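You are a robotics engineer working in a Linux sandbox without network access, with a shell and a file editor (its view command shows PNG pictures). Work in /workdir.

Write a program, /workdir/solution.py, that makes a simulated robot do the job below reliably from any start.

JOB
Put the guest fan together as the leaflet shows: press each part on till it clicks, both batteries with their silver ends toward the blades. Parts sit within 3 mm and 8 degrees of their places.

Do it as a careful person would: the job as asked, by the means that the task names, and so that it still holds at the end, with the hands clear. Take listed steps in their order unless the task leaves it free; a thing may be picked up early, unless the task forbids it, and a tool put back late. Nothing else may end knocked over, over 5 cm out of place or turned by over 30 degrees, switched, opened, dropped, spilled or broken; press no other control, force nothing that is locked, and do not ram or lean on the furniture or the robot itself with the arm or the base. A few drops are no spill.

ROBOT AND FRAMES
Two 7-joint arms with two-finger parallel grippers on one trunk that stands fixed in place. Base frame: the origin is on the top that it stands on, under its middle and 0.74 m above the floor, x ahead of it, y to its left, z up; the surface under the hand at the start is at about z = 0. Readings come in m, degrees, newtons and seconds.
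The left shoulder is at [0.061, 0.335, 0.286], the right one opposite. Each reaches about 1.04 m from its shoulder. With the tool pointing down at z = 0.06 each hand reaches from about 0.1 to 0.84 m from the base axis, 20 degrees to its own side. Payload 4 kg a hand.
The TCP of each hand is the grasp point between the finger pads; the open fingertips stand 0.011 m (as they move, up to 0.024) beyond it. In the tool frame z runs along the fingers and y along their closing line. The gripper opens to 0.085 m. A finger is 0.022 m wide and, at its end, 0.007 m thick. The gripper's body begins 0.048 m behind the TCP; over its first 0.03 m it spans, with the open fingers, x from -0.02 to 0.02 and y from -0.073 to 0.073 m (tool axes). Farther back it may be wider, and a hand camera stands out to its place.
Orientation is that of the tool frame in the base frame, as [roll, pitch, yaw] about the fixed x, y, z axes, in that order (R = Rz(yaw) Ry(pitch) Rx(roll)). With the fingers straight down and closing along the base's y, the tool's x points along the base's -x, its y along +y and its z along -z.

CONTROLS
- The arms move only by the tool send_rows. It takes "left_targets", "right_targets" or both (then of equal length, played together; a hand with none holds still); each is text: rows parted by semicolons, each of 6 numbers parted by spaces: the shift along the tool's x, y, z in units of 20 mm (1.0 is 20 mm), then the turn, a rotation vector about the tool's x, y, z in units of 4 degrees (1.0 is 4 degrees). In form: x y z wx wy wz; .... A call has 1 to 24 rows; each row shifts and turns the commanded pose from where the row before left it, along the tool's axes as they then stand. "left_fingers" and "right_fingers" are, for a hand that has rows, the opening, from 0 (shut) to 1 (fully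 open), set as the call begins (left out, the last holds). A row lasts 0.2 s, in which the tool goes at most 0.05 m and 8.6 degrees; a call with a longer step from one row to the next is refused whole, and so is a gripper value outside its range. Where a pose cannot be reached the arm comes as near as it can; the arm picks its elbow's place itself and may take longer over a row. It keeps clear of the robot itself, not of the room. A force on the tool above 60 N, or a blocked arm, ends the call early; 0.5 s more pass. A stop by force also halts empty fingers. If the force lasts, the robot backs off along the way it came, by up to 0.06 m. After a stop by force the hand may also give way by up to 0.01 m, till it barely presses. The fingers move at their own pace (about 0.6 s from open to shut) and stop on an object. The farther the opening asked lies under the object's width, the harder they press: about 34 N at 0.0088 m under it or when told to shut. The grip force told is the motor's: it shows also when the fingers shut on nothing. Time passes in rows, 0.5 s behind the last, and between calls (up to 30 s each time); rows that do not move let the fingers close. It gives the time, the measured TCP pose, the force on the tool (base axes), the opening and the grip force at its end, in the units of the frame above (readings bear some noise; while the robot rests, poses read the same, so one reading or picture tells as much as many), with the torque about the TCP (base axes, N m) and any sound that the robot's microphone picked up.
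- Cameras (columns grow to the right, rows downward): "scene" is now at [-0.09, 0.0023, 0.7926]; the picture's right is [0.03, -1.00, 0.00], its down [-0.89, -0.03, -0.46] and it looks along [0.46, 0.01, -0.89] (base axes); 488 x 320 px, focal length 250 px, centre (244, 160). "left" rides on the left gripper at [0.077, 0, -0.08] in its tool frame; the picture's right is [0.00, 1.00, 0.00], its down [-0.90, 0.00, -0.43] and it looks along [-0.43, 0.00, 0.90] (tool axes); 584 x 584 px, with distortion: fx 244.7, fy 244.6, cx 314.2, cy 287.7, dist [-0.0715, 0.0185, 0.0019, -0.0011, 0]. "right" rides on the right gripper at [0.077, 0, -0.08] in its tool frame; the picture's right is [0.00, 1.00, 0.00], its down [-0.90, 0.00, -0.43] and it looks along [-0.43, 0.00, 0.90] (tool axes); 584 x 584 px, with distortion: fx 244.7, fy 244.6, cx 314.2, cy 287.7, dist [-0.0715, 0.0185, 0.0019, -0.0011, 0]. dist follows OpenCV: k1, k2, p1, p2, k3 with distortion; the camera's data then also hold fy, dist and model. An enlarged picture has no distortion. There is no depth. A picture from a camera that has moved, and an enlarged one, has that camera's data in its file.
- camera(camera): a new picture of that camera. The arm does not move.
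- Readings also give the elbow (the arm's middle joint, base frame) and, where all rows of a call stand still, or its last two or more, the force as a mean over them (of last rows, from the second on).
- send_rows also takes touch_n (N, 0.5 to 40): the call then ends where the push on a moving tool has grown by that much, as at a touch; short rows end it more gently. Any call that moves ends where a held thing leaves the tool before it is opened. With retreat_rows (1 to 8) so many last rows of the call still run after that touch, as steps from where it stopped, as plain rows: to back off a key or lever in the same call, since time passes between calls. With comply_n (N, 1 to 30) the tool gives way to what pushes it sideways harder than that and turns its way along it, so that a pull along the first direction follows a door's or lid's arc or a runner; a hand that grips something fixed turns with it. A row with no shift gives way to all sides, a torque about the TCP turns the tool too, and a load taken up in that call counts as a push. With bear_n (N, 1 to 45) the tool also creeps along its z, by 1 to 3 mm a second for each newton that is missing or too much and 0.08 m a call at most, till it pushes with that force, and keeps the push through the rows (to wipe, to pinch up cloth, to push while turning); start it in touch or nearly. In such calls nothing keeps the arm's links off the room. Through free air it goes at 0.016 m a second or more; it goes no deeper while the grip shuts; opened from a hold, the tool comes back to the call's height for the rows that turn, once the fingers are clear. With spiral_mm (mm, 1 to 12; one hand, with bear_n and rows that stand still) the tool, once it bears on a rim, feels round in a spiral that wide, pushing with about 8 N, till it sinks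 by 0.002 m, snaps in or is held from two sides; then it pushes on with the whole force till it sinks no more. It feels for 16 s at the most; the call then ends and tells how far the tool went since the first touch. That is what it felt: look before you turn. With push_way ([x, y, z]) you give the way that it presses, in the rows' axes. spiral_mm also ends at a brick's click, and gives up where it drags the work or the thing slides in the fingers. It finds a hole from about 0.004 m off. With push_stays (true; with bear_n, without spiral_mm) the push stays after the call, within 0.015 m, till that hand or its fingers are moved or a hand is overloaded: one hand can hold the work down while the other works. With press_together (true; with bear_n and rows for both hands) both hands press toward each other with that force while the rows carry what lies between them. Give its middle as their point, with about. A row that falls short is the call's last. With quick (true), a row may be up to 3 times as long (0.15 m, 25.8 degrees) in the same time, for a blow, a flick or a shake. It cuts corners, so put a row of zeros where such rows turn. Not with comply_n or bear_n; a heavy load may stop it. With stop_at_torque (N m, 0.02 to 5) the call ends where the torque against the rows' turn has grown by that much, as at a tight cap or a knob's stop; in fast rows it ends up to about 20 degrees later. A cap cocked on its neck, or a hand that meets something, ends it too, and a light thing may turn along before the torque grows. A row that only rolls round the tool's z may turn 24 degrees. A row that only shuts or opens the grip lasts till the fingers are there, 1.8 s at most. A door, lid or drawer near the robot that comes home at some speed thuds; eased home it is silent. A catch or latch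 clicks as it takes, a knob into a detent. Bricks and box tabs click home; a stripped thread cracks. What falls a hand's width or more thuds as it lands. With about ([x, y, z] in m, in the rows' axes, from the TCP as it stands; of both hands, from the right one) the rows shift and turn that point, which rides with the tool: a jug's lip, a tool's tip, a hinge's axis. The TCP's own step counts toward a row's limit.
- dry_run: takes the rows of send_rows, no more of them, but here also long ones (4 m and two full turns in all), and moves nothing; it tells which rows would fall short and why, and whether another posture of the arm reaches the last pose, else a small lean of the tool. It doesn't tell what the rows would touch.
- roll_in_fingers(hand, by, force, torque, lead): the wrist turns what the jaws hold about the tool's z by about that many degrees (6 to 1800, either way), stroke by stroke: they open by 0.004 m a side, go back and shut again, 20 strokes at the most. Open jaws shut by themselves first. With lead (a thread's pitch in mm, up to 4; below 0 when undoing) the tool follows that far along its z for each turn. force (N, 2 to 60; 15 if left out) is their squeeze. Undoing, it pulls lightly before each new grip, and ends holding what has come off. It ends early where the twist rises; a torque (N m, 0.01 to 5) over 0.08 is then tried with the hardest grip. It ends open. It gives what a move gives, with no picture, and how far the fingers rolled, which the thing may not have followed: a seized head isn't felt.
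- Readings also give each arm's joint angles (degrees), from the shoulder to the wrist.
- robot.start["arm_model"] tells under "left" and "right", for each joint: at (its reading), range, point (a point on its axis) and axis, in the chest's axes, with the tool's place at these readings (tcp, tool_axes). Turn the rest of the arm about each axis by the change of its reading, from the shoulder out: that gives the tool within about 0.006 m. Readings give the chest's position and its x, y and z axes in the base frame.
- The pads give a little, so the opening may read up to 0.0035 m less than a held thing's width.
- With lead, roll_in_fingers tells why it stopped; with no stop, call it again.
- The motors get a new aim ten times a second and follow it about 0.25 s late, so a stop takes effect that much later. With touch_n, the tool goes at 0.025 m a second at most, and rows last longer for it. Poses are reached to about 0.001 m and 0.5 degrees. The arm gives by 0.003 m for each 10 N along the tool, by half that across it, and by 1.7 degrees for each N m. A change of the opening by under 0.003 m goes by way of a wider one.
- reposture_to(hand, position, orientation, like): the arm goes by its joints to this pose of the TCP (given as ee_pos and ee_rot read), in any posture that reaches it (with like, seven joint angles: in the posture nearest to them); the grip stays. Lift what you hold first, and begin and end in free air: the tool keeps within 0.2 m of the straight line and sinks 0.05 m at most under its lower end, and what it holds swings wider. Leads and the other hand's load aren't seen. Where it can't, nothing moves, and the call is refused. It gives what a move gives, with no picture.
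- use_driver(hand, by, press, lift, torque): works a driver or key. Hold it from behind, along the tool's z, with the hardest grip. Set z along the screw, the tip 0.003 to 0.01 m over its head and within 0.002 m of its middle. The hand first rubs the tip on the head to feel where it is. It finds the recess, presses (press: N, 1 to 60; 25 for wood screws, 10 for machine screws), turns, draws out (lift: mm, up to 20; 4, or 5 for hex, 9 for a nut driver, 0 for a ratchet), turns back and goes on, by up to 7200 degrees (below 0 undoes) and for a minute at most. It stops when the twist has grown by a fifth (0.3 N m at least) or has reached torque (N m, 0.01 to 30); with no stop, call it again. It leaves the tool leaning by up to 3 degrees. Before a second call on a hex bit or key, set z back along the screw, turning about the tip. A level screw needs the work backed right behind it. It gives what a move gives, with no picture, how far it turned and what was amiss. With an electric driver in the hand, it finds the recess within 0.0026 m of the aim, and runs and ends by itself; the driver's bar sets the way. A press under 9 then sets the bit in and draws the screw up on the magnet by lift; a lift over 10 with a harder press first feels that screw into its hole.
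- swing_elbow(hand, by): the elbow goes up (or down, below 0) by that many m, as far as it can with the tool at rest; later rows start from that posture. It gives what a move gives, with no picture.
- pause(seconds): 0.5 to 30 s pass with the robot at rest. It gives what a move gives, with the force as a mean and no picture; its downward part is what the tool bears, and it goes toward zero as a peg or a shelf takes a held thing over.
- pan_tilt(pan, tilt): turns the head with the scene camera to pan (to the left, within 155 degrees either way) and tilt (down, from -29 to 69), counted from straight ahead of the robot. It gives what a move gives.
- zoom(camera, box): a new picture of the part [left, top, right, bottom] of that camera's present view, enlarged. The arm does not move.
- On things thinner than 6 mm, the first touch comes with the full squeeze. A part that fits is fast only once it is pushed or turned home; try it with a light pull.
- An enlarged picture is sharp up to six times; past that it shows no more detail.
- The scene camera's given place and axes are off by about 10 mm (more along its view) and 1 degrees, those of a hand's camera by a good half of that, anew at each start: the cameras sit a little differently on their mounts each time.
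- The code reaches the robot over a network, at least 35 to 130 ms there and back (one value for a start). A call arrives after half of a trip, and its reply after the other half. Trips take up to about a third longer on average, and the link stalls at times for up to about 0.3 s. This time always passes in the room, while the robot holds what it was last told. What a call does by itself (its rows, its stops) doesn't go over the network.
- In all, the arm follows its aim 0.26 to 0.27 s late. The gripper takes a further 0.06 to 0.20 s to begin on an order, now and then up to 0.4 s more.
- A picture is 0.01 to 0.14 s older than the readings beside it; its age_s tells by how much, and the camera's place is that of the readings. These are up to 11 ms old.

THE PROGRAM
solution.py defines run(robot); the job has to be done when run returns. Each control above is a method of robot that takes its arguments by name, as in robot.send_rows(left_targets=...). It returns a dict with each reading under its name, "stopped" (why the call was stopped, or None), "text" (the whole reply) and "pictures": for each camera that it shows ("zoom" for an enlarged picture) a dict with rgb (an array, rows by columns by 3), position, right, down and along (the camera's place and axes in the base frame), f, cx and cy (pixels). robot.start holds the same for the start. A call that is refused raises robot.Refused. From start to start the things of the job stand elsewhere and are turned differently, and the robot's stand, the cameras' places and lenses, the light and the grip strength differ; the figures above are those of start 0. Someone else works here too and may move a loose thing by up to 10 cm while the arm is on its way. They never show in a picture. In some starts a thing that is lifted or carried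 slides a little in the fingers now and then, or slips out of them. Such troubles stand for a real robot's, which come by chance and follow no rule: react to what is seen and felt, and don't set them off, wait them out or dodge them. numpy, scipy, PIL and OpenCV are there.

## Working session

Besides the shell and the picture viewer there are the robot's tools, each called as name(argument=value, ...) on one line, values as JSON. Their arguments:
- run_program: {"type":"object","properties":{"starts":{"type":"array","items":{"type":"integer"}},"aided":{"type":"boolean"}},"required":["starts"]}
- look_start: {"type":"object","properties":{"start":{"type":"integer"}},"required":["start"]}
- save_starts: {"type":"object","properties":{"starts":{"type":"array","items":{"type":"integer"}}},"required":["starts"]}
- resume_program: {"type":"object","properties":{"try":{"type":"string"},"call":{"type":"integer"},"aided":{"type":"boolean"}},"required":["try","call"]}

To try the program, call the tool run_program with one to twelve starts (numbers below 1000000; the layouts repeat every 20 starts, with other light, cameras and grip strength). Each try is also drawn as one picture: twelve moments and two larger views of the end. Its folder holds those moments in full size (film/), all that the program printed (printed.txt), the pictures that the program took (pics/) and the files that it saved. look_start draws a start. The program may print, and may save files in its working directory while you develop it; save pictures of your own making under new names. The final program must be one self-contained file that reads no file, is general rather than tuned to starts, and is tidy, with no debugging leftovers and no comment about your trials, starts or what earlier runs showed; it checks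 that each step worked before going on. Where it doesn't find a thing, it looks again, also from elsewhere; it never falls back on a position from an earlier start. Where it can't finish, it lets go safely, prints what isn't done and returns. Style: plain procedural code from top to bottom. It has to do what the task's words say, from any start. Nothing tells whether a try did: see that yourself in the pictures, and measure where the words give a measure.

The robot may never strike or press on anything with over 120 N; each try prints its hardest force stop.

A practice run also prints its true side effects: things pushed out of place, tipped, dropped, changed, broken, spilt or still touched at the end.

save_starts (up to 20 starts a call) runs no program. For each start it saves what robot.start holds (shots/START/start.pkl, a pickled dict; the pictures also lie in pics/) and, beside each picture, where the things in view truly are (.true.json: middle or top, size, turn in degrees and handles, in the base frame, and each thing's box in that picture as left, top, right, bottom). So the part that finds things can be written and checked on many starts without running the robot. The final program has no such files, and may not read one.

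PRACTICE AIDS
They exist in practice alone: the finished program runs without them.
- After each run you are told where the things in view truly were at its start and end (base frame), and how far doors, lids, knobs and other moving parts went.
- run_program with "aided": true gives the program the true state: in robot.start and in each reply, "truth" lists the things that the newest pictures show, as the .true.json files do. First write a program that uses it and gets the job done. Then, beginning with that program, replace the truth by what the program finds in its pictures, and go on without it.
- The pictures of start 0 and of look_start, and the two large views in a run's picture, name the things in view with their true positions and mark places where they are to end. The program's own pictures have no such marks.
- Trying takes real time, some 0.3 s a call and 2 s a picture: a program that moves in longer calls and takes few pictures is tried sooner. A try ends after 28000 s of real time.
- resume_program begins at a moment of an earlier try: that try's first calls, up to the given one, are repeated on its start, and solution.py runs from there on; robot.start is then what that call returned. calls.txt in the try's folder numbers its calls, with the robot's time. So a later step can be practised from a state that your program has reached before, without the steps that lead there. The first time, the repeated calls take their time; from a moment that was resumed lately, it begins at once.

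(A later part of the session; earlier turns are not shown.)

```bash
cd /workdir; cat src/p1*.py
```

```text
"""Put the guest fan together: motor, rotor, rotor cap, guard, two batteries, cover, switch cap.

Lengths are in metres, angles in degrees. A pose is a pair (position, rotation matrix).
A part's pose is that of the middle of its foot. The fan body's pose is that of the middle of
its head, with x along the handle.
"""
import cv2
import numpy as np
from scipy.optimize import least_squares
from scipy.spatial import ConvexHull
from scipy.spatial.transform import Rotation

UP = np.array([0.0, 0.0, 1.0])
HANDS = ("left", "right")
SIDE = {"left": 1, "right": -1}
SHOULDER = {"left": np.array([0.061, 0.335, 0.286]), "right": np.array([0.061, -0.335, 0.286])}
UPPER_ARM, FOREARM, HAND_LENGTH = 0.421, 0.314, 0.31
FULL_OPENING, FINGER_HALF_WIDTH = 0.085, 0.011
# Balls (x, y, z, radius) in the tool frame that hold the gripper, its cameras and the wrist.
HAND_BALLS = np.array([[0, 0.012, 0.012, 0.013], [0, -0.012, 0.012, 0.013], [0, 0.04, -0.04, 0.025],
                       [0, -0.04, -0.04, 0.025], [0.083, 0, -0.093, 0.03], [0.055, 0.03, -0.16, 0.025],
                       [0.055, -0.03, -0.16, 0.025], [0, 0, -0.1, 0.045], [0, 0, -0.2, 0.047], [0, 0, -0.3, 0.06]])
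# The robot's own upright posts (x, y, radius, top): the arms' feet and the head's pole.
POSTS = [(0.061, 0.335, 0.055, 0.34), (0.061, -0.335, 0.055, 0.34), (0.03, 0.0, 0.05, 0.03), (-0.02, 0.0, 0.04, 0.9)]
LEAFLET_HALF_WIDTH, LEAFLET_TOP, LEAFLET_LEAN = 0.21, 0.265, 27.0
TRAY_HALF, TRAY_FLOOR = np.array([0.14, 0.12]), 0.005
CARRY_HEIGHT, HUB_HEIGHT = 0.064, 0.0169

# width: across the grip; tip: height of the fingertips above the foot; least: the lowest that a corner of a
# leaning finger may come; entry: height of the foot when it first meets the fan; spins: turns that leave it alike;
# plan: seen from above, it lies within the second figure of a line that reaches the first figure along x.
ANY_TURN = tuple(range(0, 360, 15))
PARTS = {
    "motor": dict(width=0.024, tip=0.0095, least=0.009, height=0.030, entry=0.012, spins=ANY_TURN, plan=(0, 0.012)),
    "rotor": dict(width=0.0238, tip=0.0085, least=0.008, height=0.022, entry=0.035, spins=ANY_TURN, plan=(0, 0.044)),
    "rotor cap": dict(width=0.021, tip=0.0025, least=0.0018, height=0.011, entry=0.043, spins=ANY_TURN, plan=(0, 0.0105)),
    "guard": dict(width=0.035, tip=0.020, least=0.019, height=0.033, entry=0.027, spins=ANY_TURN, plan=(0, 0.056)),
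    "battery": dict(width=0.014, tip=0.003, least=0.0018, height=0.014, entry=0.024, spins=(0,), plan=(0.019, 0.008)),
    "cover": dict(width=0.029, tip=0.006, least=0.003, height=0.018, entry=0.027, spins=(0, 180), plan=(0.048, 0.017)),
    "switch cap": dict(width=0.014, tip=0.0056, least=0.002, height=0.012, entry=0.020, spins=ANY_TURN, plan=(0, 0.007)),
}
# The hardest that a part is pressed, in N. The cover clicks easily and would twist in the fingers under more.
FORCES = dict.fromkeys(PARTS, 18) | {"rotor": 9, "rotor cap": 14, "cover": 12, "switch cap": 28}
# Where a part catches on an edge, it is tried again this far along and across the handle, and turned by this much.
NUDGES = [(0, 0, 0), (-0.0006, 0.0008, 0), (0.0006, -0.0008, 0), (-0.001, 0, 0.7), (0.001, 0, -0.7), (0, 0.0015, 0), (0, -0.0015, 0)]
COLOURS = {"rotor": "teal", "battery": "blue", "switch cap": "orange"}
# The leaflet's steps: the part, and where its foot belongs along the handle and in height.
STEPS = [("motor", 0.0, 0.0045), ("rotor", 0.0, 0.021), ("rotor cap", 0.0, 0.038), ("guard", 0.0, 0.021),
         ("battery", 0.10605, 0.012), ("battery", 0.16305, 0.012), ("cover", 0.1343, 0.012), ("switch cap", 0.064, 0.012)]
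CROSSES = np.array([[0.08875, 0.00165, 0.0123], [0.14575, 0.00165, 0.0123]])

state = {}


class Trouble(Exception):
    """A step did not go as planned and has to be begun again."""


# ---------------------------------------------------------------- geometry

def unit(v):
    return v / max(np.linalg.norm(v), 1e-12)


def wrap(angle):
    return (angle + 180.0) % 360.0 - 180.0


def turn(axis, angle):
    """The rotation about the axis "x", "y" or "z"."""
    i = "xyz".index(axis)
    j, k = (i + 1) % 3, (i + 2) % 3
    R = np.eye(3)
    R[j, j] = R[k, k] = np.cos(np.radians(angle))
    R[k, j] = np.sin(np.radians(angle))
    R[j, k] = -R[k, j]
    return R


def heading(v):
    return float(np.degrees(np.arctan2(v[1], v[0])))


def towards(angle):
    return np.array([np.cos(np.radians(angle)), np.sin(np.radians(angle)), 0.0])


def placed(pose, points):
    """Points given in the frame of this pose, in the frame that the pose is given in."""
    return pose[0] + np.asarray(points, float) @ pose[1].T


def chain(outer, inner):
    return placed(outer, inner[0]), outer[1] @ inner[1]


def inverse(pose):
    return -pose[1].T @ pose[0], pose[1].T


def raised(pose, by):
    return pose[0] + by * UP, pose[1]


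def drawn_back(tool, by):
    """The tool's pose moved upwards along the faces of its pads."""
    closing = tool[1][:, 1]
    return tool[0] + by * unit(UP - closing[2] * closing), tool[1]


def apart(one, other):
    """The distance over the table between two poses."""
    return float(np.linalg.norm((one[0] - other[0])[:2]))


def between(start, goal, count):
    """Poses along the straight line from start to goal, turned like the goal."""
    return [(start[0] + share * (goal[0] - start[0]), goal[1]) for share in np.linspace(0, 1, count + 1)]


def tilt_of(pose):
    return float(np.degrees(np.arccos(np.clip(pose[1][2, 2], -1, 1))))


def spun(pose, angle):
    return pose[0], pose[1] @ turn("z", angle)


def seat_of(step):
    _, along, height = STEPS[step]
    return chain(state["body"], (np.array([along, 0.0, height]), np.eye(3)))


def tool_axes(yaw, lean=0.0):
    """Fingers down, the camera looking towards yaw, the wrist leaning that way by lean."""
    return turn("z", yaw) @ np.diag([-1.0, 1.0, -1.0]) @ turn("y", lean)


def tool_yaw(R):
    return heading(R[:, 1]) - 90.0


def fingertip(width):
    """How far the fingertips stand beyond the TCP at this opening."""
    return float(np.interp(width, [0, 0.015, 0.026, 0.038, 0.051, 0.065, 0.085],
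                           [0.0238, 0.0242, 0.0238, 0.0229, 0.0208, 0.0176, 0.011]))


def wrist_from_shoulder(hand, pose):
    return pose[0] - HAND_LENGTH * pose[1][:, 2] - SHOULDER[hand]


def wrist_twist(hand, pose):
    """About the last joint's angle: 0 with the camera on the side away from the shoulder."""
    return wrap(tool_yaw(pose[1]) + 180.0 - heading(wrist_from_shoulder(hand, pose)))


def upright_posture(hand, pose):
    """Rough joint angles for this pose with the elbow on top."""
    w = wrist_from_shoulder(hand, pose)
    span = min(np.linalg.norm(w), UPPER_ARM + FOREARM - 0.001)
    bend = np.arccos(max(-1.0, (span ** 2 - UPPER_ARM ** 2 - FOREARM ** 2) / (2 * UPPER_ARM * FOREARM)))
    lift = np.arccos(w[2] / np.linalg.norm(w)) - np.arctan2(FOREARM * np.sin(bend), UPPER_ARM + FOREARM * np.cos(bend))
    wrist = (turn("z", heading(w)) @ turn("y", np.degrees(lift + bend))).T @ pose[1]
    rolls = [-heading(w), heading(wrist[:, 2]), heading(wrist[2] * [1, -1, 0])]
    first, fifth, last = (SIDE[hand] * wrap(roll) for roll in rolls)
    return [first, float(np.degrees(lift)), 0.0, float(np.degrees(bend)), fifth, tilt_of((w, wrist)), last]


def leaflet_gap(pose):
    """How far the hand is from the leaflet, whose pose is that of its lower edge, with x into it."""
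    if state["leaflet"] is None:
        return 1.0
    x, y, z = placed(chain(inverse(state["leaflet"]), pose), HAND_BALLS[:, :3]).T
    before = z * np.sin(np.radians(LEAFLET_LEAN)) - x * np.cos(np.radians(LEAFLET_LEAN))
    return float((np.maximum(before, np.maximum(abs(y) - LEAFLET_HALF_WIDTH, z - LEAFLET_TOP)) - HAND_BALLS[:, 3]).min())


def post_gap(pose):
    x, y, z = placed(pose, HAND_BALLS[:, :3]).T
    return float(min((np.maximum(np.hypot(x - px, y - py) - radius, z - top) - HAND_BALLS[:, 3]).min()
                     for px, py, radius, top in POSTS))


def strain(hand, pose):
    """How awkward this pose is for the hand: 0 for an easy one, over 10 for one that it cannot take."""
    span = np.linalg.norm(wrist_from_shoulder(hand, pose))
    twist, (*_, forearm_roll, wrist_bend, wrist_roll) = abs(wrist_twist(hand, pose)), upright_posture(hand, pose)
    excesses = [(0.31 - span) / 0.011, (span - 0.67) / 0.015, (twist - 70) / 60, (twist - 125) / 12,
                (abs(forearm_roll) - 25) / 30, (wrist_bend - 105) / 3, (abs(wrist_roll) - 135) / 12,
                (0.035 - leaflet_gap(pose)) / 0.009, (0.045 - post_gap(pose)) / 0.008]
    return sum(max(0.0, excess) ** 2 for excess in excesses)


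# ---------------------------------------------------------------- moving

def call(control, **arguments):
    reply = getattr(state["robot"], control)(**arguments)
    if "left_ee_pos" in reply:
        state["reading"] = reply
    state["heard"] += [line for line in reply["text"].splitlines() if line.startswith("heard")]
    return reply


def reading(hand, name):
    return state["reading"][hand + "_" + name]


def measured(hand, reply=None):
    reply = reply or state["reading"]
    return np.array(reply[hand + "_ee_pos"], float), Rotation.from_euler("xyz", reply[hand + "_ee_rot"], degrees=True).as_matrix()


def clicked():
    return any("snap" in sound or "click" in sound for sound in state["heard"])


def rows_through(start, poses, step):
    """The rows that lead from start through poses, and the pose that each row ends at."""
    rows, ends = [], []
    p, R = start
    for goal, axes in poses:
        twist = Rotation.from_matrix(R.T @ axes).as_rotvec()
        count = int(max(1, np.ceil(np.linalg.norm(goal - p) / step), np.ceil(np.degrees(np.linalg.norm(twist)) / 8.4)))
        shift, part_turn = (goal - p) / count, Rotation.from_rotvec(twist / count).as_matrix()
        for _ in range(count):
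            rows.append(np.r_[R.T @ shift / 0.02, np.degrees(twist) / count / 4])
            p, R = p + shift, R @ part_turn
            ends.append((p, R))
    return rows, ends


def follow(hand, poses, step=0.04, opening=None, rest=0, again=True, **options):
    """Send the hand through poses. Returns whether a touch ended it; any other stop is trouble."""
    rows, ends = rows_through(state["aim"][hand], poses, step)
    rows, ends = rows + [np.zeros(6)] * rest, ends + ends[-1:] * rest
    if opening is not None:
        options[hand + "_fingers"] = float(np.clip(opening / FULL_OPENING, 0, 1))
    state["parked"][hand], fell_short = False, False
    for first in range(0, len(rows), 24):
        before = state["aim"][hand][0]
        text = "; ".join(" ".join("%.4f" % v for v in row) for row in rows[first:first + 24])
        reply = call("send_rows", **{hand + "_targets": text}, **options)
        p, R = state["aim"][hand] = ends[first:first + 24][-1]
        fell_short |= "out of reach" in reply["text"]
        if reply["stopped"] and "as was asked" in reply["stopped"]:
            way = unit(p - before)
            state["aim"][hand] = measured(hand) if fell_short else (before + way * ((measured(hand)[0] - before) @ way), R)
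            return True
        if reply["stopped"]:
            state["aim"][hand] = measured(hand)
            raise Trouble(reply["stopped"])
    if fell_short:
        state["aim"][hand] = measured(hand)
    return fell_short and again and follow(hand, poses[-1:], step, rest=rest, again=False, **options)


def move(hand, poses, **options):
    """Move through free air; the aim is kept in step with where the hand really goes."""
    if follow(hand, poses, **options):
        raise Trouble("the %s hand touched something on its way" % hand)
    (p, R), (at, axes) = state["aim"][hand], measured(hand)
    off = Rotation.from_matrix(R.T @ axes).as_rotvec()
    state["aim"][hand] = (p + 0.3 * (at - p), R @ Rotation.from_rotvec(0.3 * off).as_matrix())


def set_fingers(hand, opening):
    follow(hand, [state["aim"][hand]], opening=opening, rest=4)


def settle(hand, pose, within=0.0004, tries=10):
    """Nudge the hand till its fingertips really stand where this pose has them. Returns how far off they are."""
    tips = [0, 0, 0.024]
    for attempt in range(tries + 1):
        off = placed(pose, tips) - placed(measured(hand), tips)
        if np.linalg.norm(off * [1, 1, 0.6]) < within * (1 + attempt / 14) or attempt == tries:
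            break
        if np.linalg.norm(off) > 0.006 or abs(reading(hand, "wrist_force")[2]) > 6:
            raise Trouble("the %s hand does not get to its place" % hand)
        follow(hand, [(state["aim"][hand][0] + 0.55 * off, state["aim"][hand][1])])
    return float(np.linalg.norm(off[:2]))


def route(hand, start, goal, bow=0.0):
    """Poses from start to goal, bowed to the left, that do not wind the wrist up and keep off the shoulder and the leaflet."""
    wrists = [wrist_from_shoulder(hand, pose) for pose in (start, goal)]
    swing = wrist_twist(hand, goal) - wrist_twist(hand, start) + wrap(heading(wrists[1]) - heading(wrists[0]))
    rest = Rotation.from_matrix(start[1].T @ turn("z", -swing) @ goal[1]).as_rotvec()
    least_span = min([0.32] + [np.hypot(*wrist[:2]) for wrist in wrists])
    least_gap = min(0.03, leaflet_gap(start), leaflet_gap(goal))
    way = goal[0] - start[0]
    count = int(max(np.hypot(np.linalg.norm(way), 3 * bow) / 0.024, np.hypot(swing, np.degrees(np.linalg.norm(rest))) / 8)) + 1
    poses = []
    for share in np.arange(1, count) / count:
        p = start[0] + share * way + bow * np.sin(np.pi * share) * unit(np.cross(UP, way))
        R = turn("z", share * swing) @ start[1] @ Rotation.from_rotvec(share * rest).as_matrix()
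        outwards = wrist_from_shoulder(hand, (p, R)) * [1, 1, 0]
        p = p + unit(outwards) * max(0.0, least_span - np.linalg.norm(outwards))
        while leaflet_gap((p, R)) < least_gap:
            p = p - 0.004 * state["leaflet"][1][:, 0]
        poses.append((p, R))
    return poses + [goal]


def fly(hand, poses, rest=0, **options):
    """Move through poses leg by leg, and between the legs bring the elbow back on top if it has swung to a side."""
    leg = []
    for number, pose in enumerate(poses, 1):
        leg.append(pose)
        turned = state["aim"][hand][1].T @ pose[1]
        if number < len(poses) and turned[2, 2] > 0.96 and turned[0, 0] > 0.4:
            continue
        move(hand, leg, rest=rest * (number == len(poses)), **options)
        leg, elbow = [], np.array(reading(hand, "elbow"))
        aside = SIDE[hand] * (elbow - SHOULDER[hand]) @ towards(heading(wrist_from_shoulder(hand, pose)) + 90)
        if abs(aside) > 0.16 or aside > 0.05 and SIDE[hand] * elbow[1] > 0.42:
            note("swing", hand, elbow, round(aside, 2))
            call("swing_elbow", hand=hand, by=0.3)
            move(hand, [pose], rest=rest * (number == len(poses)))


def park_pose(hand):
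    out = 10.0 * SIDE[hand]
    R = tool_axes(out + 180, 30)
    return SHOULDER[hand] + 0.28 * towards(out) + 0.49 * UP + HAND_LENGTH * R[:, 2], R


def aloft(hand, pose, height):
    """An easy pose at this height, more or less over the given one."""
    outwards = (pose[0] - SHOULDER[hand]) * [1, 1, 0]
    p = SHOULDER[hand] + unit(outwards) * np.clip(np.linalg.norm(outwards), 0.33, 0.56)
    return np.array([min(p[0], 0.42), p[1], height]), tool_axes(heading(outwards) + 180, 10)


def lift_to(hand, height):
    pose = state["aim"][hand]
    if pose[0][2] < height:
        move(hand, [raised(pose, height - pose[0][2])], step=0.02)


def park(hand):
    """Take the hand out of the way of the other one and of the scene camera."""
    if state["parked"][hand]:
        return
    lift_to(hand, 0.11)
    pose = state["aim"][hand]
    if pose[0][2] < 0.3:
        fly(hand, route(hand, pose, aloft(hand, pose, 0.2)))
    lift_to(hand, 0.38)
    goal = park_pose(hand)
    call("reposture_to", hand=hand, position=goal[0].tolist(), like=upright_posture(hand, goal),
         orientation=Rotation.from_matrix(goal[1]).as_euler("xyz", degrees=True).tolist())
    state["aim"][hand], state["parked"][hand] = measured(hand), True


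def travel(hand, goal, **options):
    """Bring the hand to a pose above the things on the table, with the other hand out of the way."""
    park(HANDS[1 - HANDS.index(hand)])
    start, poses = state["aim"][hand], []
    if state["parked"][hand]:
        poses = route(hand, start, aloft(hand, goal, 0.3))
        start = poses[-1]
    fly(hand, poses + (clear_route if state["held"] else route)(hand, start, goal), **options)
```

```bash
cd /workdir; cat src/p4.py | head -330
```

```text
# ---------------------------------------------------------------- keeping clear of things

def obstacles(but=None, but_kind=None):
    """Points along the upper edges of all that stands on the table."""
    things = [(thing["kind"], thing["pose"]) for thing in state["things"] if thing is not but and thing["kind"] != but_kind]
    things += [("body", state["body"])] + [(STEPS[step][0], seat_of(step)) for step in range(state["step"])]
    return np.concatenate([placed(pose, FOOTPRINTS[kind]) for kind, pose in things])


def near(points, position, distance):
    return points[np.linalg.norm(points[:, :2] - position[:2], axis=1) < distance]


def finger_gap(tool, opening, points, width=0.0):
    """How near the fingers come to these points while they close from this opening to that width."""
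    x, y, z = placed(inverse(tool), points).T
    above = fingertip(opening) - z
    outer = opening / 2 + np.interp(above, [0.002, 0.006, 0.02, 0.07], [0.007, 0.012, 0.014, 0.05])
    return float(np.max([abs(x) - FINGER_HALF_WIDTH, abs(y) - outer, width / 2 - abs(y), -above], axis=0).min(initial=1.0))


def lowest_corner(tool, opening):
    """The height of the lowest corner of the fingers."""
    corners = [[a * FINGER_HALF_WIDTH, b * (opening / 2 + 0.007), fingertip(opening)] for a in (1, -1) for b in (1, -1)]
    return float(placed(tool, corners)[:, 2].min())


def hand_gap(tool, points):
    """How near the gripper's body and its camera come to the table or to these points."""
    middles, radii = placed(tool, HAND_BALLS[2:, :3]), HAND_BALLS[2:, 3]
    distances = np.linalg.norm(middles[:, None] - points, axis=2).min(1, initial=1.0)
    return float((np.minimum(distances, middles[:, 2] - TRAY_FLOOR) - radii).min())


def tallest_under(tool, points):
    """The height of the tallest of these points under the held part; 0 if there is none."""
    length, radius = PARTS[state["held"]["kind"]]["plan"]
    position, axes = chain(tool, state["held"]["in_hand"])
    x, y, _ = ((points - position) @ turn("z", heading(axes[:, 0]))).T
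    return float(points[np.hypot(np.maximum(abs(x) - length, 0), y) < radius + 0.007, 2].max(initial=0.0))


def exposure(poses, points):
    """The length of a route with the held part. Stretches over other things, where it could not fall softly, count sixfold."""
    return sum(apart(before, pose) * (1 + 5 * (tallest_under(pose, points) > 0)) for before, pose in zip(poses, poses[1:]))


def clear_route(hand, start, goal):
    """A route for the held part that leads round the other things where that is easy."""
    points, widest = obstacles(), max(0.38, abs(start[0][1]), abs(goal[0][1])) + 0.01
    routes = [route(hand, start, goal, bow) for bow in (0, 0.035, -0.035, 0.07, -0.07, 0.12, -0.12)]
    routes = routes[:1] + [poses for poses in routes[1:] if max(abs(p[1]) for p, _ in poses) < widest]
    return min(routes, key=lambda poses: exposure([start] + poses, points) + 0.05 * max(strain(hand, pose) for pose in poses))


def skim_height(start, goal):
    """The lowest that the held part's foot may be on the straight way between these poses of the tool."""
    held, points, poses = state["held"], obstacles(), between(start, goal, 14)
    height = max(tallest_under(pose, points) for pose in poses) + 0.007
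    while height < CARRY_HEIGHT and min(finger_gap(raised(pose, height - chain(pose, held["in_hand"])[0][2]), held["grip"]["width"], points)
                                        for pose in poses) < 0.005:
        height += 0.003
    return min(height, CARRY_HEIGHT)


# ---------------------------------------------------------------- choosing grips

def make_grip(kind, yaw, lean, shift, slack, width=None):
    """A way to hold a part: the tool's pose in the part's frame, and the opening to come down with."""
    part = PARTS[kind]
    width = width or part["width"]
    R = tool_axes(yaw, lean)
    low_corner = FINGER_HALF_WIDTH * abs(R[2, 0]) - shift * R[2, 0]
    tips = max(part["tip"], part["least"] + low_corner) * UP + shift * R[:, 0]
    cost = (lean / 20) ** 2 + (abs(shift) / 0.004) ** 2 * (kind != "switch cap") + (0.014 - slack) / 0.006
    return dict(pose=(tips - fingertip(width) * R[:, 2], R), width=width, opening=width + slack, cost=cost,
                name=(kind, yaw, lean, shift, width))


def grips_for(kind):
    leans = {"cover": (-12, 0, 12, 25, 38), "battery": (-10, 0, 10)}.get(kind, (-15, -8, 0, 8, 15, 22))
    shifts = {"switch cap": (-0.0042, 0.0042, 0.006), "cover": (0,), "battery": (0,)}.get(kind, (-0.003, 0, 0.003))
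    return [make_grip(kind, yaw, lean, shift, slack) for yaw in ((0, 180) if kind == "battery" else (0,))
            for lean in leans for shift in shifts for slack in (0.012, 0.005)]


def spare_grips_for(kind):
    """Grips that do for moving a part to a better place, though not for fitting it."""
    if kind == "battery":
        across = [make_grip(kind, yaw, 0, shift, 0.005) for yaw in (0, 180) for shift in (-0.01, 0.01)]
        return across + [make_grip(kind, yaw, lean, shift, 0.012, width=0.051)
                         for yaw in (90, -90) for lean in (-15, 0, 15, 25) for shift in (-0.005, 0, 0.005)]
    if kind == "cover":
        return [make_grip(kind, 0, lean, shift, 0.008) for lean in (-10, 0, 10) for shift in (-0.02, 0.02)]
    return []


def tipped_grips_for(kind):
    """Grips round the middle of a part that has tipped over."""
    part = PARTS[kind]
    if kind == "cover":
        ways = [(turn("x", roll) @ tool_axes(0, lean), 0.0175) for roll in (90, -90) for lean in (-15, 0, 15)]
        holds = [(0, -0.004, 0.0), (0, -0.001, 0.5)]
    else:
        ways = [(tool_axes(0, lean), part["width"]) for lean in range(-180, 180, 10)]
        holds = [(shift, depth, 400 * (0.005 - depth) + 150 * abs(shift)) for shift in (0, 0.004, -0.004, 0.007, -0.007) for depth in (0.002, 0.0035, 0.005)]
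    middle = min(part["height"] / 2, 0.009) * UP
    return [dict(pose=(middle + R @ [shift, 0, depth - fingertip(width)], R), width=width, opening=width + slack, cost=cost + (0.014 - slack) / 0.006,
                 name=(kind, "tipped", R[:, 2].round(2), shift, depth))
            for R, width in ways for shift, depth, cost in holds for slack in (0.012, 0.005)]


def overturning_grips():
    """Leaning grips near one end of a cover that lies on its back, for tipping it over its other end."""
    on_back = (0.0175 * UP, turn("x", 180))
    grips = [(make_grip("cover", 0, lean, 0, slack), np.sign(lean), cost + (0.014 - slack) / 0.006)
             for lean, cost in ((48, 0), (40, 1), (-36, 6)) for slack in (0.012, 0.005)]
    return [dict(grip, pose=chain(on_back, (grip["pose"][0] + [0.04 * end, 0, 0], grip["pose"][1])), end=end, cost=cost)
            for grip, end, cost in grips]


def gripping(kind, pose, grip):
    """The tool's pose for this grip on a part at this pose. The pads stay upright where the part leans only slightly."""
    position, axes = chain(pose, grip["pose"])
    if abs(axes[2, 1]) > 0.25:
        return position, axes
    levelling = Rotation.align_vectors([axes[:, 1] * [1, 1, 0]], [axes[:, 1]])[0].as_matrix()
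    middle = middle_of(kind, pose)
    return middle + levelling @ (position - middle) + abs(axes[2, 1]) * grip["width"] / 2 * UP, levelling @ axes


def most_upright(kind, grip):
    """The most upright pose in which a part held thus can be let go, relative to a place on the table."""
    if "end" in grip:
        far_end, R = np.array([-0.062 * grip["end"], 0, 0]), turn("y", -76 * grip["end"])
        return 0.0, (far_end - R @ far_end, R)
    turns = [turn("x", roll) @ tool_axes(0, lean) for roll in ((0, 50, -50) if kind == "cover" else (0,)) for lean in range(-50, 51, 10)]
    choices = []
    for R in [grip["pose"][1]] + turns:
        part = chain((np.zeros(3), R), inverse(grip["pose"]))
        lift = -min(lowest_of(kind, part), lowest_corner((np.zeros(3), R), grip["width"]))
        if hand_gap((lift * UP, R), np.zeros((0, 3))) > 0:
            choices.append((tilt_of(part) / 10 + 600 * (lowest_of(kind, part) + lift), (np.array([0, 0, part[0][2] + lift]), part[1])))
    return min(choices, key=lambda choice: choice[0])


def best_rescue(thing):
    """The cost, hand, grip and turn for picking up a part that leans, lies on something or has tipped over."""
    kind, pose = thing["kind"], thing["pose"]
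    tipped = tilt_of(pose) > 40
    if tipped and kind in ("rotor", "guard"):
        return np.inf, None, None, None
    points = near(obstacles(but=thing), pose[0], 0.2)
    close, floor = near(points, pose[0], 0.075), max(floor_at(pose[0]), lowest_of(kind, pose))
    spins = PARTS[kind]["spins"]
    choices = [(np.inf, None, None, None)]
    grips = tipped_grips_for(kind) if tipped else grips_for(kind) + spare_grips_for(kind)
    for grip in overturning_grips() if kind == "cover" and tilt_of(pose) > 135 else grips:
        tools = [(spin, gripping(kind, spun(pose, spin), grip)) for spin in spins]
        tools = [(spin, tool) for spin, tool in tools if tool[1][2, 2] < -0.65 and abs(tool[1][2, 1]) < (0.2 if tipped else 0.55)
                 and lowest_corner(tool, grip["opening"]) > floor + 0.0012 and hand_gap(tool, points) > 0]
        left_over = most_upright(kind, grip)[0] if tools else 0
        for spin, tool in tools:
            crowding = max(0.0, 0.003 - finger_gap(tool, grip["opening"], close, grip["width"]))
            cost = grip["cost"] + left_over + 30 * chain(spun(pose, spin), grip["pose"])[1][2, 1] ** 2 + min(25.0, (crowding / 0.001) ** 2)
            choices += [(cost + max(strain(hand, tool), strain(hand, raised(tool, 0.065))) + 6 * failures(hand, tool), hand, grip, spin) for hand in HANDS]
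    return min(choices, key=lambda choice: choice[0])


def slot_height(grip, spin):
    """How far above its seat the switch cap is when the fingers are about to meet the guard or the cover."""
    edges = np.array([[-0.0087, 0, 0.0222], [-0.011, 0, 0.0254], [0.009, 0, 0.018]])
    pose = chain((np.zeros(3), turn("z", spin)), grip["pose"])
    for height in np.arange(0.005, 0.03, 0.0005):
        if finger_gap(raised(pose, height), grip["opening"], edges) > 0.001:
            break
    return height


def failures(hand, tool):
    """How often this hand has failed in about this pose during the present step."""
    return sum(hand == other and np.linalg.norm(tool[0] - bad[0]) < 0.03 and np.trace(tool[1].T @ bad[1]) > 2.85
               for other, bad in state["failed"])


def easiest_spin(hand, pose, grip, spins, points=None):
    """The cost and the turn with which the hand best holds a part at this pose."""
    choices = []
    for spin in spins:
        tool = chain(spun(pose, spin), grip["pose"])
        cost = max(strain(hand, tool), strain(hand, raised(tool, 0.065)))
        if points is not None and cost < 30:
            cost += min(12.0, (max(0.0, 0.004 - finger_gap(tool, grip["opening"], points)) / 0.0016) ** 2)
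            cost += 6 * failures(hand, tool)
        choices.append((cost, spin))
    return min(choices)


def easiest_seating(hand, grip, step):
    kind = STEPS[step][0]
    if kind != "switch cap":
        return easiest_spin(hand, seat_of(step), grip, PARTS[kind]["spins"])
    return min((easiest_spin(hand, seat_of(step), grip, [spin])[0] + (slot_height(grip, spin) / 0.008) ** 3, spin)
               for spin in (0, 180))


def best_pick(thing, grips, step=None):
    """The cost, hand, grip and turn for picking a thing up; with a step, for fitting it too."""
    points = near(obstacles(but=thing), thing["pose"][0], 0.075)
    choices = []
    for hand in HANDS:
        for grip in grips:
            cost, spin = easiest_spin(hand, thing["pose"], grip, PARTS[thing["kind"]]["spins"], points)
            if step is not None and cost < 30:
                cost += easiest_seating(hand, grip, step)[0]
            choices.append((cost + grip["cost"] + 0.4 * state["parked"][hand], hand, grip, spin))
    return min(choices, key=lambda choice: choice[0])


def free_spots(kind, close_to):
    """Places on the bare table or on a tray with room for this part, the nearest and most central first."""
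    points, room = obstacles(), sum(PARTS[kind]["plan"]) + 0.025
    spots = [np.array([x, y, 0.0]) for x in np.arange(0.16, 0.47, 0.02) for y in np.arange(-0.36, 0.37, 0.02)]
    if state["leaflet"] is not None:
        spots = [spot for spot in spots if placed(inverse(state["leaflet"]), spot)[0] < -room - 0.03]
    spots = [spot + floor_at(spot) * UP for spot in spots if not len(near(points, spot, room))]
    return sorted(spots, key=lambda spot: np.linalg.norm((spot - close_to)[:2]) + 3 * max(0.0, abs(spot[1]) - 0.16))


def stopovers(hand):
    """Poses to set the held part down at, the best first: near by, and easy to fit from."""
    held, here, points = state["held"], held_pose(hand)[0], obstacles()
    kind, lying = held["kind"], most_upright(held["kind"], held["grip"])[1]
    upright, best = [grip for grip in grips_for(kind) if grip["cost"] < 0.4], []
    for spot in free_spots(kind, here)[:60:8]:
        choices = []
        for spin in range(0, 360, 30):
            pose = chain((spot, turn("z", spin)), lying)
            tool = tool_for(pose)
            cost = max(strain(hand, tool), strain(hand, raised(tool, 0.065))) + 5 * np.linalg.norm(spot - here)
            cost += 20 * (hand_gap(tool, points) < 0.02 * ("end" in held["grip"]) or finger_gap(tool, held["grip"]["opening"], points) < 0.005)
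            if len(PARTS[kind]["spins"]) < 3 and cost < 10:
                cost += min(10.0, best_pick(dict(kind=kind, pose=(spot, turn("z", spin))), upright, held["step"])[0]) - 10
            choices.append((cost, pose))
        cost, pose = min(choices, key=lambda choice: choice[0])
        way = route(hand, raised(state["aim"][hand], 0.03), raised(tool_for(pose), CARRY_HEIGHT))
        best.append((cost + min(10.0, max(strain(hand, tool) for tool in way) / 3), pose))
    return [pose for cost, pose in sorted(best, key=lambda choice: choice[0]) if cost < 20]


# ---------------------------------------------------------------- handling parts

def holding(hand):
    held = state["held"]
    return held is not None and reading(hand, "finger_force") > 8 and reading(hand, "gripper_width") > min(0.008, held["grip"]["width"] / 2)


def tool_for(part_pose):
    """The tool's pose that has the held part at this pose."""
    return chain(part_pose, inverse(state["held"]["in_hand"]))


def held_pose(hand):
    return chain(measured(hand), state["held"]["in_hand"])


def push(hand):
    return reading(hand, "wrist_force")[2]


def pick_up(hand, thing, grip, spin):
    kind, pose, pictures = thing["kind"], thing["pose"], []
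    tool = gripping(kind, spun(pose, spin), grip)
    state["last_place"] = pose[0]
    travel(hand, drawn_back(tool, 0.085), opening=grip["opening"], rest=2)
    if lies_well(kind, pose):
        pictures.append(look(hand, kind, pose, 0.025))
        pose = measure_part(kind, pose, pictures[0])
        tool = gripping(kind, spun(pose, spin), grip)
    clear = placed(pose, SHAPES[kind]["points"])[:, 2].max() + 0.008 - lowest_corner(tool, grip["opening"])
    move(hand, [drawn_back(tool, clear)], step=0.02, rest=2)
    pictures.append(look(hand, kind, pose, 0.006))
    thing["pose"] = confirm_part(kind, pose, pictures)
    pose = spun(thing["pose"], spin)
    tool = gripping(kind, pose, grip)
    state["failed"].append((hand, tool))
    move(hand, [drawn_back(tool, clear)], step=0.01)
    if follow(hand, [tool], step=0.003, touch_n=4):
        short = measured(hand)[0][2] - tool[0][2]
        if short > 0.002:
            raise Trouble("a finger came down on something beside the %s" % kind)
        tool = raised(tool, max(0.0, short) + 0.001)
        move(hand, [tool])
    settle(hand, tool, within=0.0005, tries=5)
    set_fingers(hand, 0.0)
    found, nominal = chain(inverse(measured(hand)), pose), inverse(grip["pose"])
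    lean = np.degrees(Rotation.from_matrix(found[1] @ nominal[1].T).as_rotvec()[1])
    in_hand = (np.array([found[0][0], nominal[0][1], found[0][2]]), turn("y", lean) @ nominal[1])
    state["held"] = dict(kind=kind, step=state["step"], hand=hand, grip=grip, spin=spin, in_hand=in_hand, as_gripped=in_hand)
    state["things"] = [other for other in state["things"] if other is not thing]
    check_held(hand)
    state["failed"].pop()
    move(hand, [raised(state["aim"][hand], CARRY_HEIGHT - min(pose[0][2], lowest_of(kind, pose)))], step=0.012)


def carry(hand, part_pose):
    """Bring the held part over this pose."""
    kind = state["held"]["kind"]
    goal = tool_for(raised(part_pose, CARRY_HEIGHT - lowest_of(kind, part_pose)))
    lift_to(hand, max(goal[0][2], measured(hand)[0][2] + CARRY_HEIGHT - lowest_of(kind, held_pose(hand))) - 0.002)
    travel(hand, goal)
    if not holding(hand):
        raise Trouble("the %s is no longer held" % kind)


def let_go(hand):
    """Take the load off the fingers, open them a little and draw them up."""
    if push(hand) > 4:
        follow(hand, [raised(state["aim"][hand], min(0.008, (push(hand) - 2) / 3000))])
    set_fingers(hand, state["held"]["grip"]["width"] + 0.008)
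    state["held"] = None
    move(hand, [drawn_back(state["aim"][hand], 0.03)], step=0.008)
    lift_to(hand, 0.11)


def lay_flat(hand):
    """Lower the cover, which stands on its far end, so that it swivels between the pads till it almost lies flat."""
    tool, part, pads = state["aim"][hand], held_pose(hand), np.array([0, 0, 0.016])
```

```bash
cd /workdir; sed -n 331,600p src/p4.py
```

```text
    far_end = placed(part, [-0.062 * state["held"]["grip"]["end"], 0, 0])
    tipping = np.radians(tilt_of(part) - 8) * unit(np.cross(part[1][:, 2], UP))
    righting = np.arccos(-tool[1][2, 2]) * unit(np.cross(UP, tool[1][:, 2]))
    poses = []
    for share in np.linspace(0, 1, 13)[1:]:
        R = Rotation.from_rotvec(np.interp(share, [0.3, 1], [0, 1]) * righting).as_matrix() @ tool[1]
        poses.append((far_end + Rotation.from_rotvec(share * tipping).apply(placed(tool, pads) - far_end) - R @ pads, R))
    follow(hand, poses, step=0.01, touch_n=20)


def set_down(hand):
    """Stand the held part on a free place of the table or of a tray, as upright as the grip allows."""
    kind = state["held"]["kind"]
    for pose in stopovers(hand)[:4]:
        state["last_place"] = pose[0]
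        carry(hand, pose)
        if not follow(hand, [tool_for(raised(pose, 0.01))], step=0.005, touch_n=3):
            follow(hand, [tool_for(raised(pose, -0.008))], step=0.0015, touch_n=3)
        position, axes = held_pose(hand)
        if position[2] < pose[0][2] + 0.007:
            if "end" in state["held"]["grip"]:
                lay_flat(hand)
            let_go(hand)
            state["things"].append(dict(kind=kind, pose=(np.r_[position[:2], floor_at(position)], turn("z", heading(axes[:, 0])))))
            return
    raise Trouble("there is no free place for the %s" % kind)


def line_up(hand, step, spin, height):
    """Bring the held part this high over its seat, looking at the fan and at the part on the way."""
    lift_to(hand, measured(hand)[0][2] + CARRY_HEIGHT - held_pose(hand)[0][2] - 0.002)
    measure_body(hand, tool_for(raised(spun(seat_of(step), spin), CARRY_HEIGHT - STEPS[step][2])))
    check_held(hand)
    seat, here = spun(seat_of(step), spin), state["aim"][hand]
    low = max(height + seat[0][2], skim_height(here, tool_for(seat)))
    note("skim", round(low * 1e3), (placed(inverse(state["body"]), held_pose(hand)[0]) * 1e3).round())
    move(hand, [raised(here, low - held_pose(hand)[0][2])], step=0.012)
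    move(hand, [tool_for(raised(seat, low - seat[0][2]))], step=0.015)
    move(hand, [tool_for(raised(seat, height))], step=0.005, touch_n=5, rest=2)
    return seat


def hold_at(hand, part_pose):
    """Look at the held part once more and bring it exactly to this pose."""
    check_held(hand)
    move(hand, [tool_for(part_pose)], step=0.005)
    settle(hand, tool_for(part_pose))


def press(hand, force, above_seat):
    """Push down till it clicks, and take the load off again. above_seat() tells how far the part still has to go.

    Under load the arm swerves away from its shoulder, and a few newtons sideways lever the motor out of its clips.
    So the aim leans towards the shoulder, and gives way to whatever sideways force is left. Returns whether it clicked.
    """
    free_lag = measured(hand)[0][2] - state["aim"][hand][0][2]
    follow(hand, [raised(state["aim"][hand], -above_seat())], step=0.001, touch_n=3, rest=3)
    (start, R), depth, given = state["aim"][hand], 0.0, np.zeros(3)
    inwards = unit((SHOULDER[hand] - start) * [1, 1, 0])
    for _ in range(60):
        trace(hand, above_seat())
        if clicked() or push(hand) > (force if above_seat() < 0.0065 else 8) or above_seat() < -0.005:
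            break
        depth += 0.0007
        given += 0.00012 * np.array(reading(hand, "wrist_force")) * [1, 1, 0]
        lag = measured(hand)[0][2] - (start[2] - depth) - free_lag
        follow(hand, [(start - depth * UP + 0.22 * lag * inwards + given, R)], step=0.0005, rest=4)
    lag = measured(hand)[0][2] - state["aim"][hand][0][2] - free_lag
    if lag > 0.001:
        follow(hand, [(start + (lag - 0.001 - depth) * UP + 0.5 * given, R)], step=0.0015, rest=1)
    trace(hand, above_seat())
    return clicked()


def push_rotor_home(hand, seat):
    """Let go of the rotor on its shaft and press it home with the fingertips, which then straddle its peg.

    Were it still gripped as it clicks, it would wrench the motor out.
    """
    R, opening = state["aim"][hand][1], 0.01
    low_edge = R @ [-FINGER_HALF_WIDTH * np.sign(R[2, 0]) * (abs(R[2, 0]) > 0.05), 0, fingertip(opening)]
    tool = (seat[0] + HUB_HEIGHT * UP - low_edge, R)
    let_go(hand)
    move(hand, [raised(tool, 0.03)], step=0.01, opening=opening, rest=2)
    move(hand, [raised(tool, 0.014)], step=0.005, rest=2)
    settle(hand, raised(tool, 0.014))
    home = press(hand, FORCES["rotor"], lambda: measured(hand)[0][2] - tool[0][2])
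    move(hand, [raised(tool, 0.02)], step=0.005)
    if not home:
        raise Trouble("the rotor does not click")


def press_on(hand, step):
    """Press the held part home and let go of it."""
    kind, _, seat_height = STEPS[step]
    height = PARTS[kind]["entry"] + 0.005 - seat_height
    for nudges in (NUDGES[:3], NUDGES):
        spin = easiest_seating(hand, state["held"]["grip"], step)[1]
        seat = line_up(hand, step, spin, height)
        for along, across, twist in nudges:
            hold_at(hand, chain(seat_of(step), (np.array([along, across, height]), turn("z", spin + twist))))
            before = state["aim"][hand]
            if kind == "rotor":
                follow(hand, [raised(before, 0.005 - height)], step=0.001, touch_n=2.5)
                note("rotor set", round((held_pose(hand)[0][2] - seat[0][2]) * 1e3, 1), reading(hand, "wrist_force"))
                if held_pose(hand)[0][2] - seat[0][2] < 0.008:
                    push_rotor_home(hand, seat)
                    return
            elif press(hand, FORCES[kind], lambda: held_pose(hand)[0][2] - seat[0][2]):
                let_go(hand)
                return
            move(hand, [before], step=0.004, rest=2)
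    raise Trouble("the %s does not click" % kind)


def set_on_stem(hand, step):
    """The fingers do not fit between guard and cover, so the switch cap is first set loosely on its stem."""
    grip = state["held"]["grip"]
    spin = easiest_seating(hand, grip, step)[1]
    seat = line_up(hand, step, spin, slot_height(grip, spin) + 0.007)
    hold_at(hand, raised(seat, slot_height(grip, spin) + 0.007))
    lowest = tool_for(raised(seat, slot_height(grip, wrap(heading(seat[1][:, 0]) - heading(state["body"][1][:, 0])))))
    follow(hand, [lowest], step=0.001, touch_n=2.5)
    lowest = raised(lowest, max(0.0, measured(hand)[0][2] - lowest[0][2]))
    if settle(hand, lowest, within=0.00035, tries=28) > 0.001:
        raise Trouble("the switch cap does not come over its stem")
    let_go(hand)


def best_poke(step):
    """The cost, the hand and its pose relative to the seat for pressing the switch cap with a corner of the shut fingers."""
    choices = []
    for yaw, lean, along in ((180, 36, -0.0003), (180, 31, -0.0016), (0, -33, -0.001), (0, 51, 0.0006)):
        for roll in (-15, 0, 15):
            R = turn("x", roll) @ tool_axes(yaw, lean)
            corner = R @ [-np.sign(lean) * FINGER_HALF_WIDTH, 0, fingertip(0.0)]
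            touch = (np.array([along, 0, PARTS["switch cap"]["height"]]) - corner, R)
            tool = chain(seat_of(step), touch)
            for hand in HANDS:
                cost = max(strain(hand, tool), strain(hand, raised(tool, 0.07))) + 0.4 * state["parked"][hand]
                choices.append((cost + abs(roll) / 8 + (lean < 0) + 200 * abs(along) + 6 * failures(hand, tool), hand, touch))
    return min(choices, key=lambda choice: choice[0])


def poke_home(step):
    """Press the switch cap home where it stands on its stem."""
    cost, hand, touch = best_poke(step)
    note("poke", round(cost, 1), hand, touch[1][:, 2].round(2))
    state["failed"].append((hand, chain(seat_of(step), touch)))
    for shift in (0.0, 0.0008, -0.0008):
        set_fingers(hand, 0.0)
        measure_body(hand, raised(chain(seat_of(step), touch), 0.07))
        move(hand, [raised(chain(seat_of(step), touch), 0.07)])
        move(hand, [raised(chain(seat_of(step), touch), 0.016)], step=0.005, touch_n=5)
        tool = chain(seat_of(step), (touch[0] + [shift, 0, 0], touch[1]))
        move(hand, [raised(tool, 0.012)], step=0.005)
        settle(hand, raised(tool, 0.012))
        home = press(hand, FORCES["switch cap"], lambda: measured(hand)[0][2] - tool[0][2])
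        move(hand, [raised(state["aim"][hand], 0.025)], step=0.008)
        move(hand, [raised(tool, 0.07)], step=0.02)
        if home:
            return
    raise Trouble("the switch cap does not click")


def fit_part(step, careful):
    """One try at a step of the leaflet. It ends with a click, or with the part moved to a better place."""
    kind = STEPS[step][0]
    candidates = [thing for thing in state["things"] if thing["kind"] == kind and lies_well(kind, thing["pose"])]
    if careful or not candidates:
        thing = search_for(kind)
        candidates = [thing] if thing else [other for other in state["things"] if other["kind"] == kind]
    if not candidates:
        raise Trouble("the %s is nowhere to be seen" % kind)
    thing = candidates[0]
    if kind == "switch cap" and apart(thing["pose"], seat_of(step)) < 0.005 and tilt_of(thing["pose"]) < 30:
        poke_home(step)
        return
    if lies_well(kind, thing["pose"]):
        picks = [(best_pick(thing, grips_for(kind), step), thing) for thing in candidates]
        (cost, hand, grip, spin), thing = min(picks, key=lambda pick: pick[0][0])
        spare = best_pick(thing, grips_for(kind) + spare_grips_for(kind)) if cost > 8 else [np.inf]
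        stopover = spare[0] + 5 < cost
    else:
        spare, stopover = best_rescue(thing), True
    if stopover:
        cost, hand, grip, spin = spare
    if cost > 4 or stopover: note("plan", kind, round(cost, 1), hand, grip and grip["name"][1:], spin, "stopover" * bool(stopover))
    if cost > 45:
        state["mistaken"].append((kind, thing["pose"][0]))
        raise Trouble("there is no way to grip the %s" % kind)
    pick_up(hand, thing, grip, spin)
    if stopover:
        set_down(hand)
    elif kind == "switch cap":
        set_on_stem(hand, step)
        if not clicked():
            poke_home(step)
    else:
        press_on(hand, step)


def make_safe():
    """Set down what is held, open the hands and take them up."""
    held = state["held"]
    if held and held["step"] == state["step"] and holding(held["hand"]):
        set_down(held["hand"])
    if state["held"]:
        state["last_place"] = held_pose(held["hand"])[0]
        let_go(held["hand"])
    for hand in HANDS:
        if state["aim"][hand][0][2] < 0.08:
            follow(hand, [drawn_back(state["aim"][hand], 0.012)], step=0.005)
            set_fingers(hand, reading(hand, "gripper_width") + 0.012 * (reading(hand, "gripper_width") > 0.005))
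        park(hand)


def run(robot):
    state.update(robot=robot, reading=robot.start, heard=[], parked=dict.fromkeys(HANDS, False), leaflet=None, body=None,
                 things=[], hints={}, held=None, failed=[], mistaken=[], last_place=np.zeros(3), step=0, mounts={})
    state["aim"] = {hand: measured(hand) for hand in HANDS}
    lost_track, tries = True, 0
    while state["step"] < len(STEPS) and tries < 15:
        tries += 1
        try:
            if lost_track:
                make_safe()
                survey()
            fit_part(state["step"], careful=tries > 1)
            lost_track = False
        except (Trouble, robot.Refused) as trouble:
            print("Trying again:", trouble)
            lost_track = True
        if clicked():
            state.update(step=state["step"] + 1, heard=[], failed=[], mistaken=[])
            tries = 0
    for _ in range(3):
        try:
            make_safe()
            break
        except (Trouble, robot.Refused) as trouble:
            print("While taking the hands away:", trouble)
    left_over = [kind for kind, _, _ in STEPS[state["step"]:]]
    print("Not fitted: " + ", ".join(left_over) if left_over else "The fan is put together.")
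```

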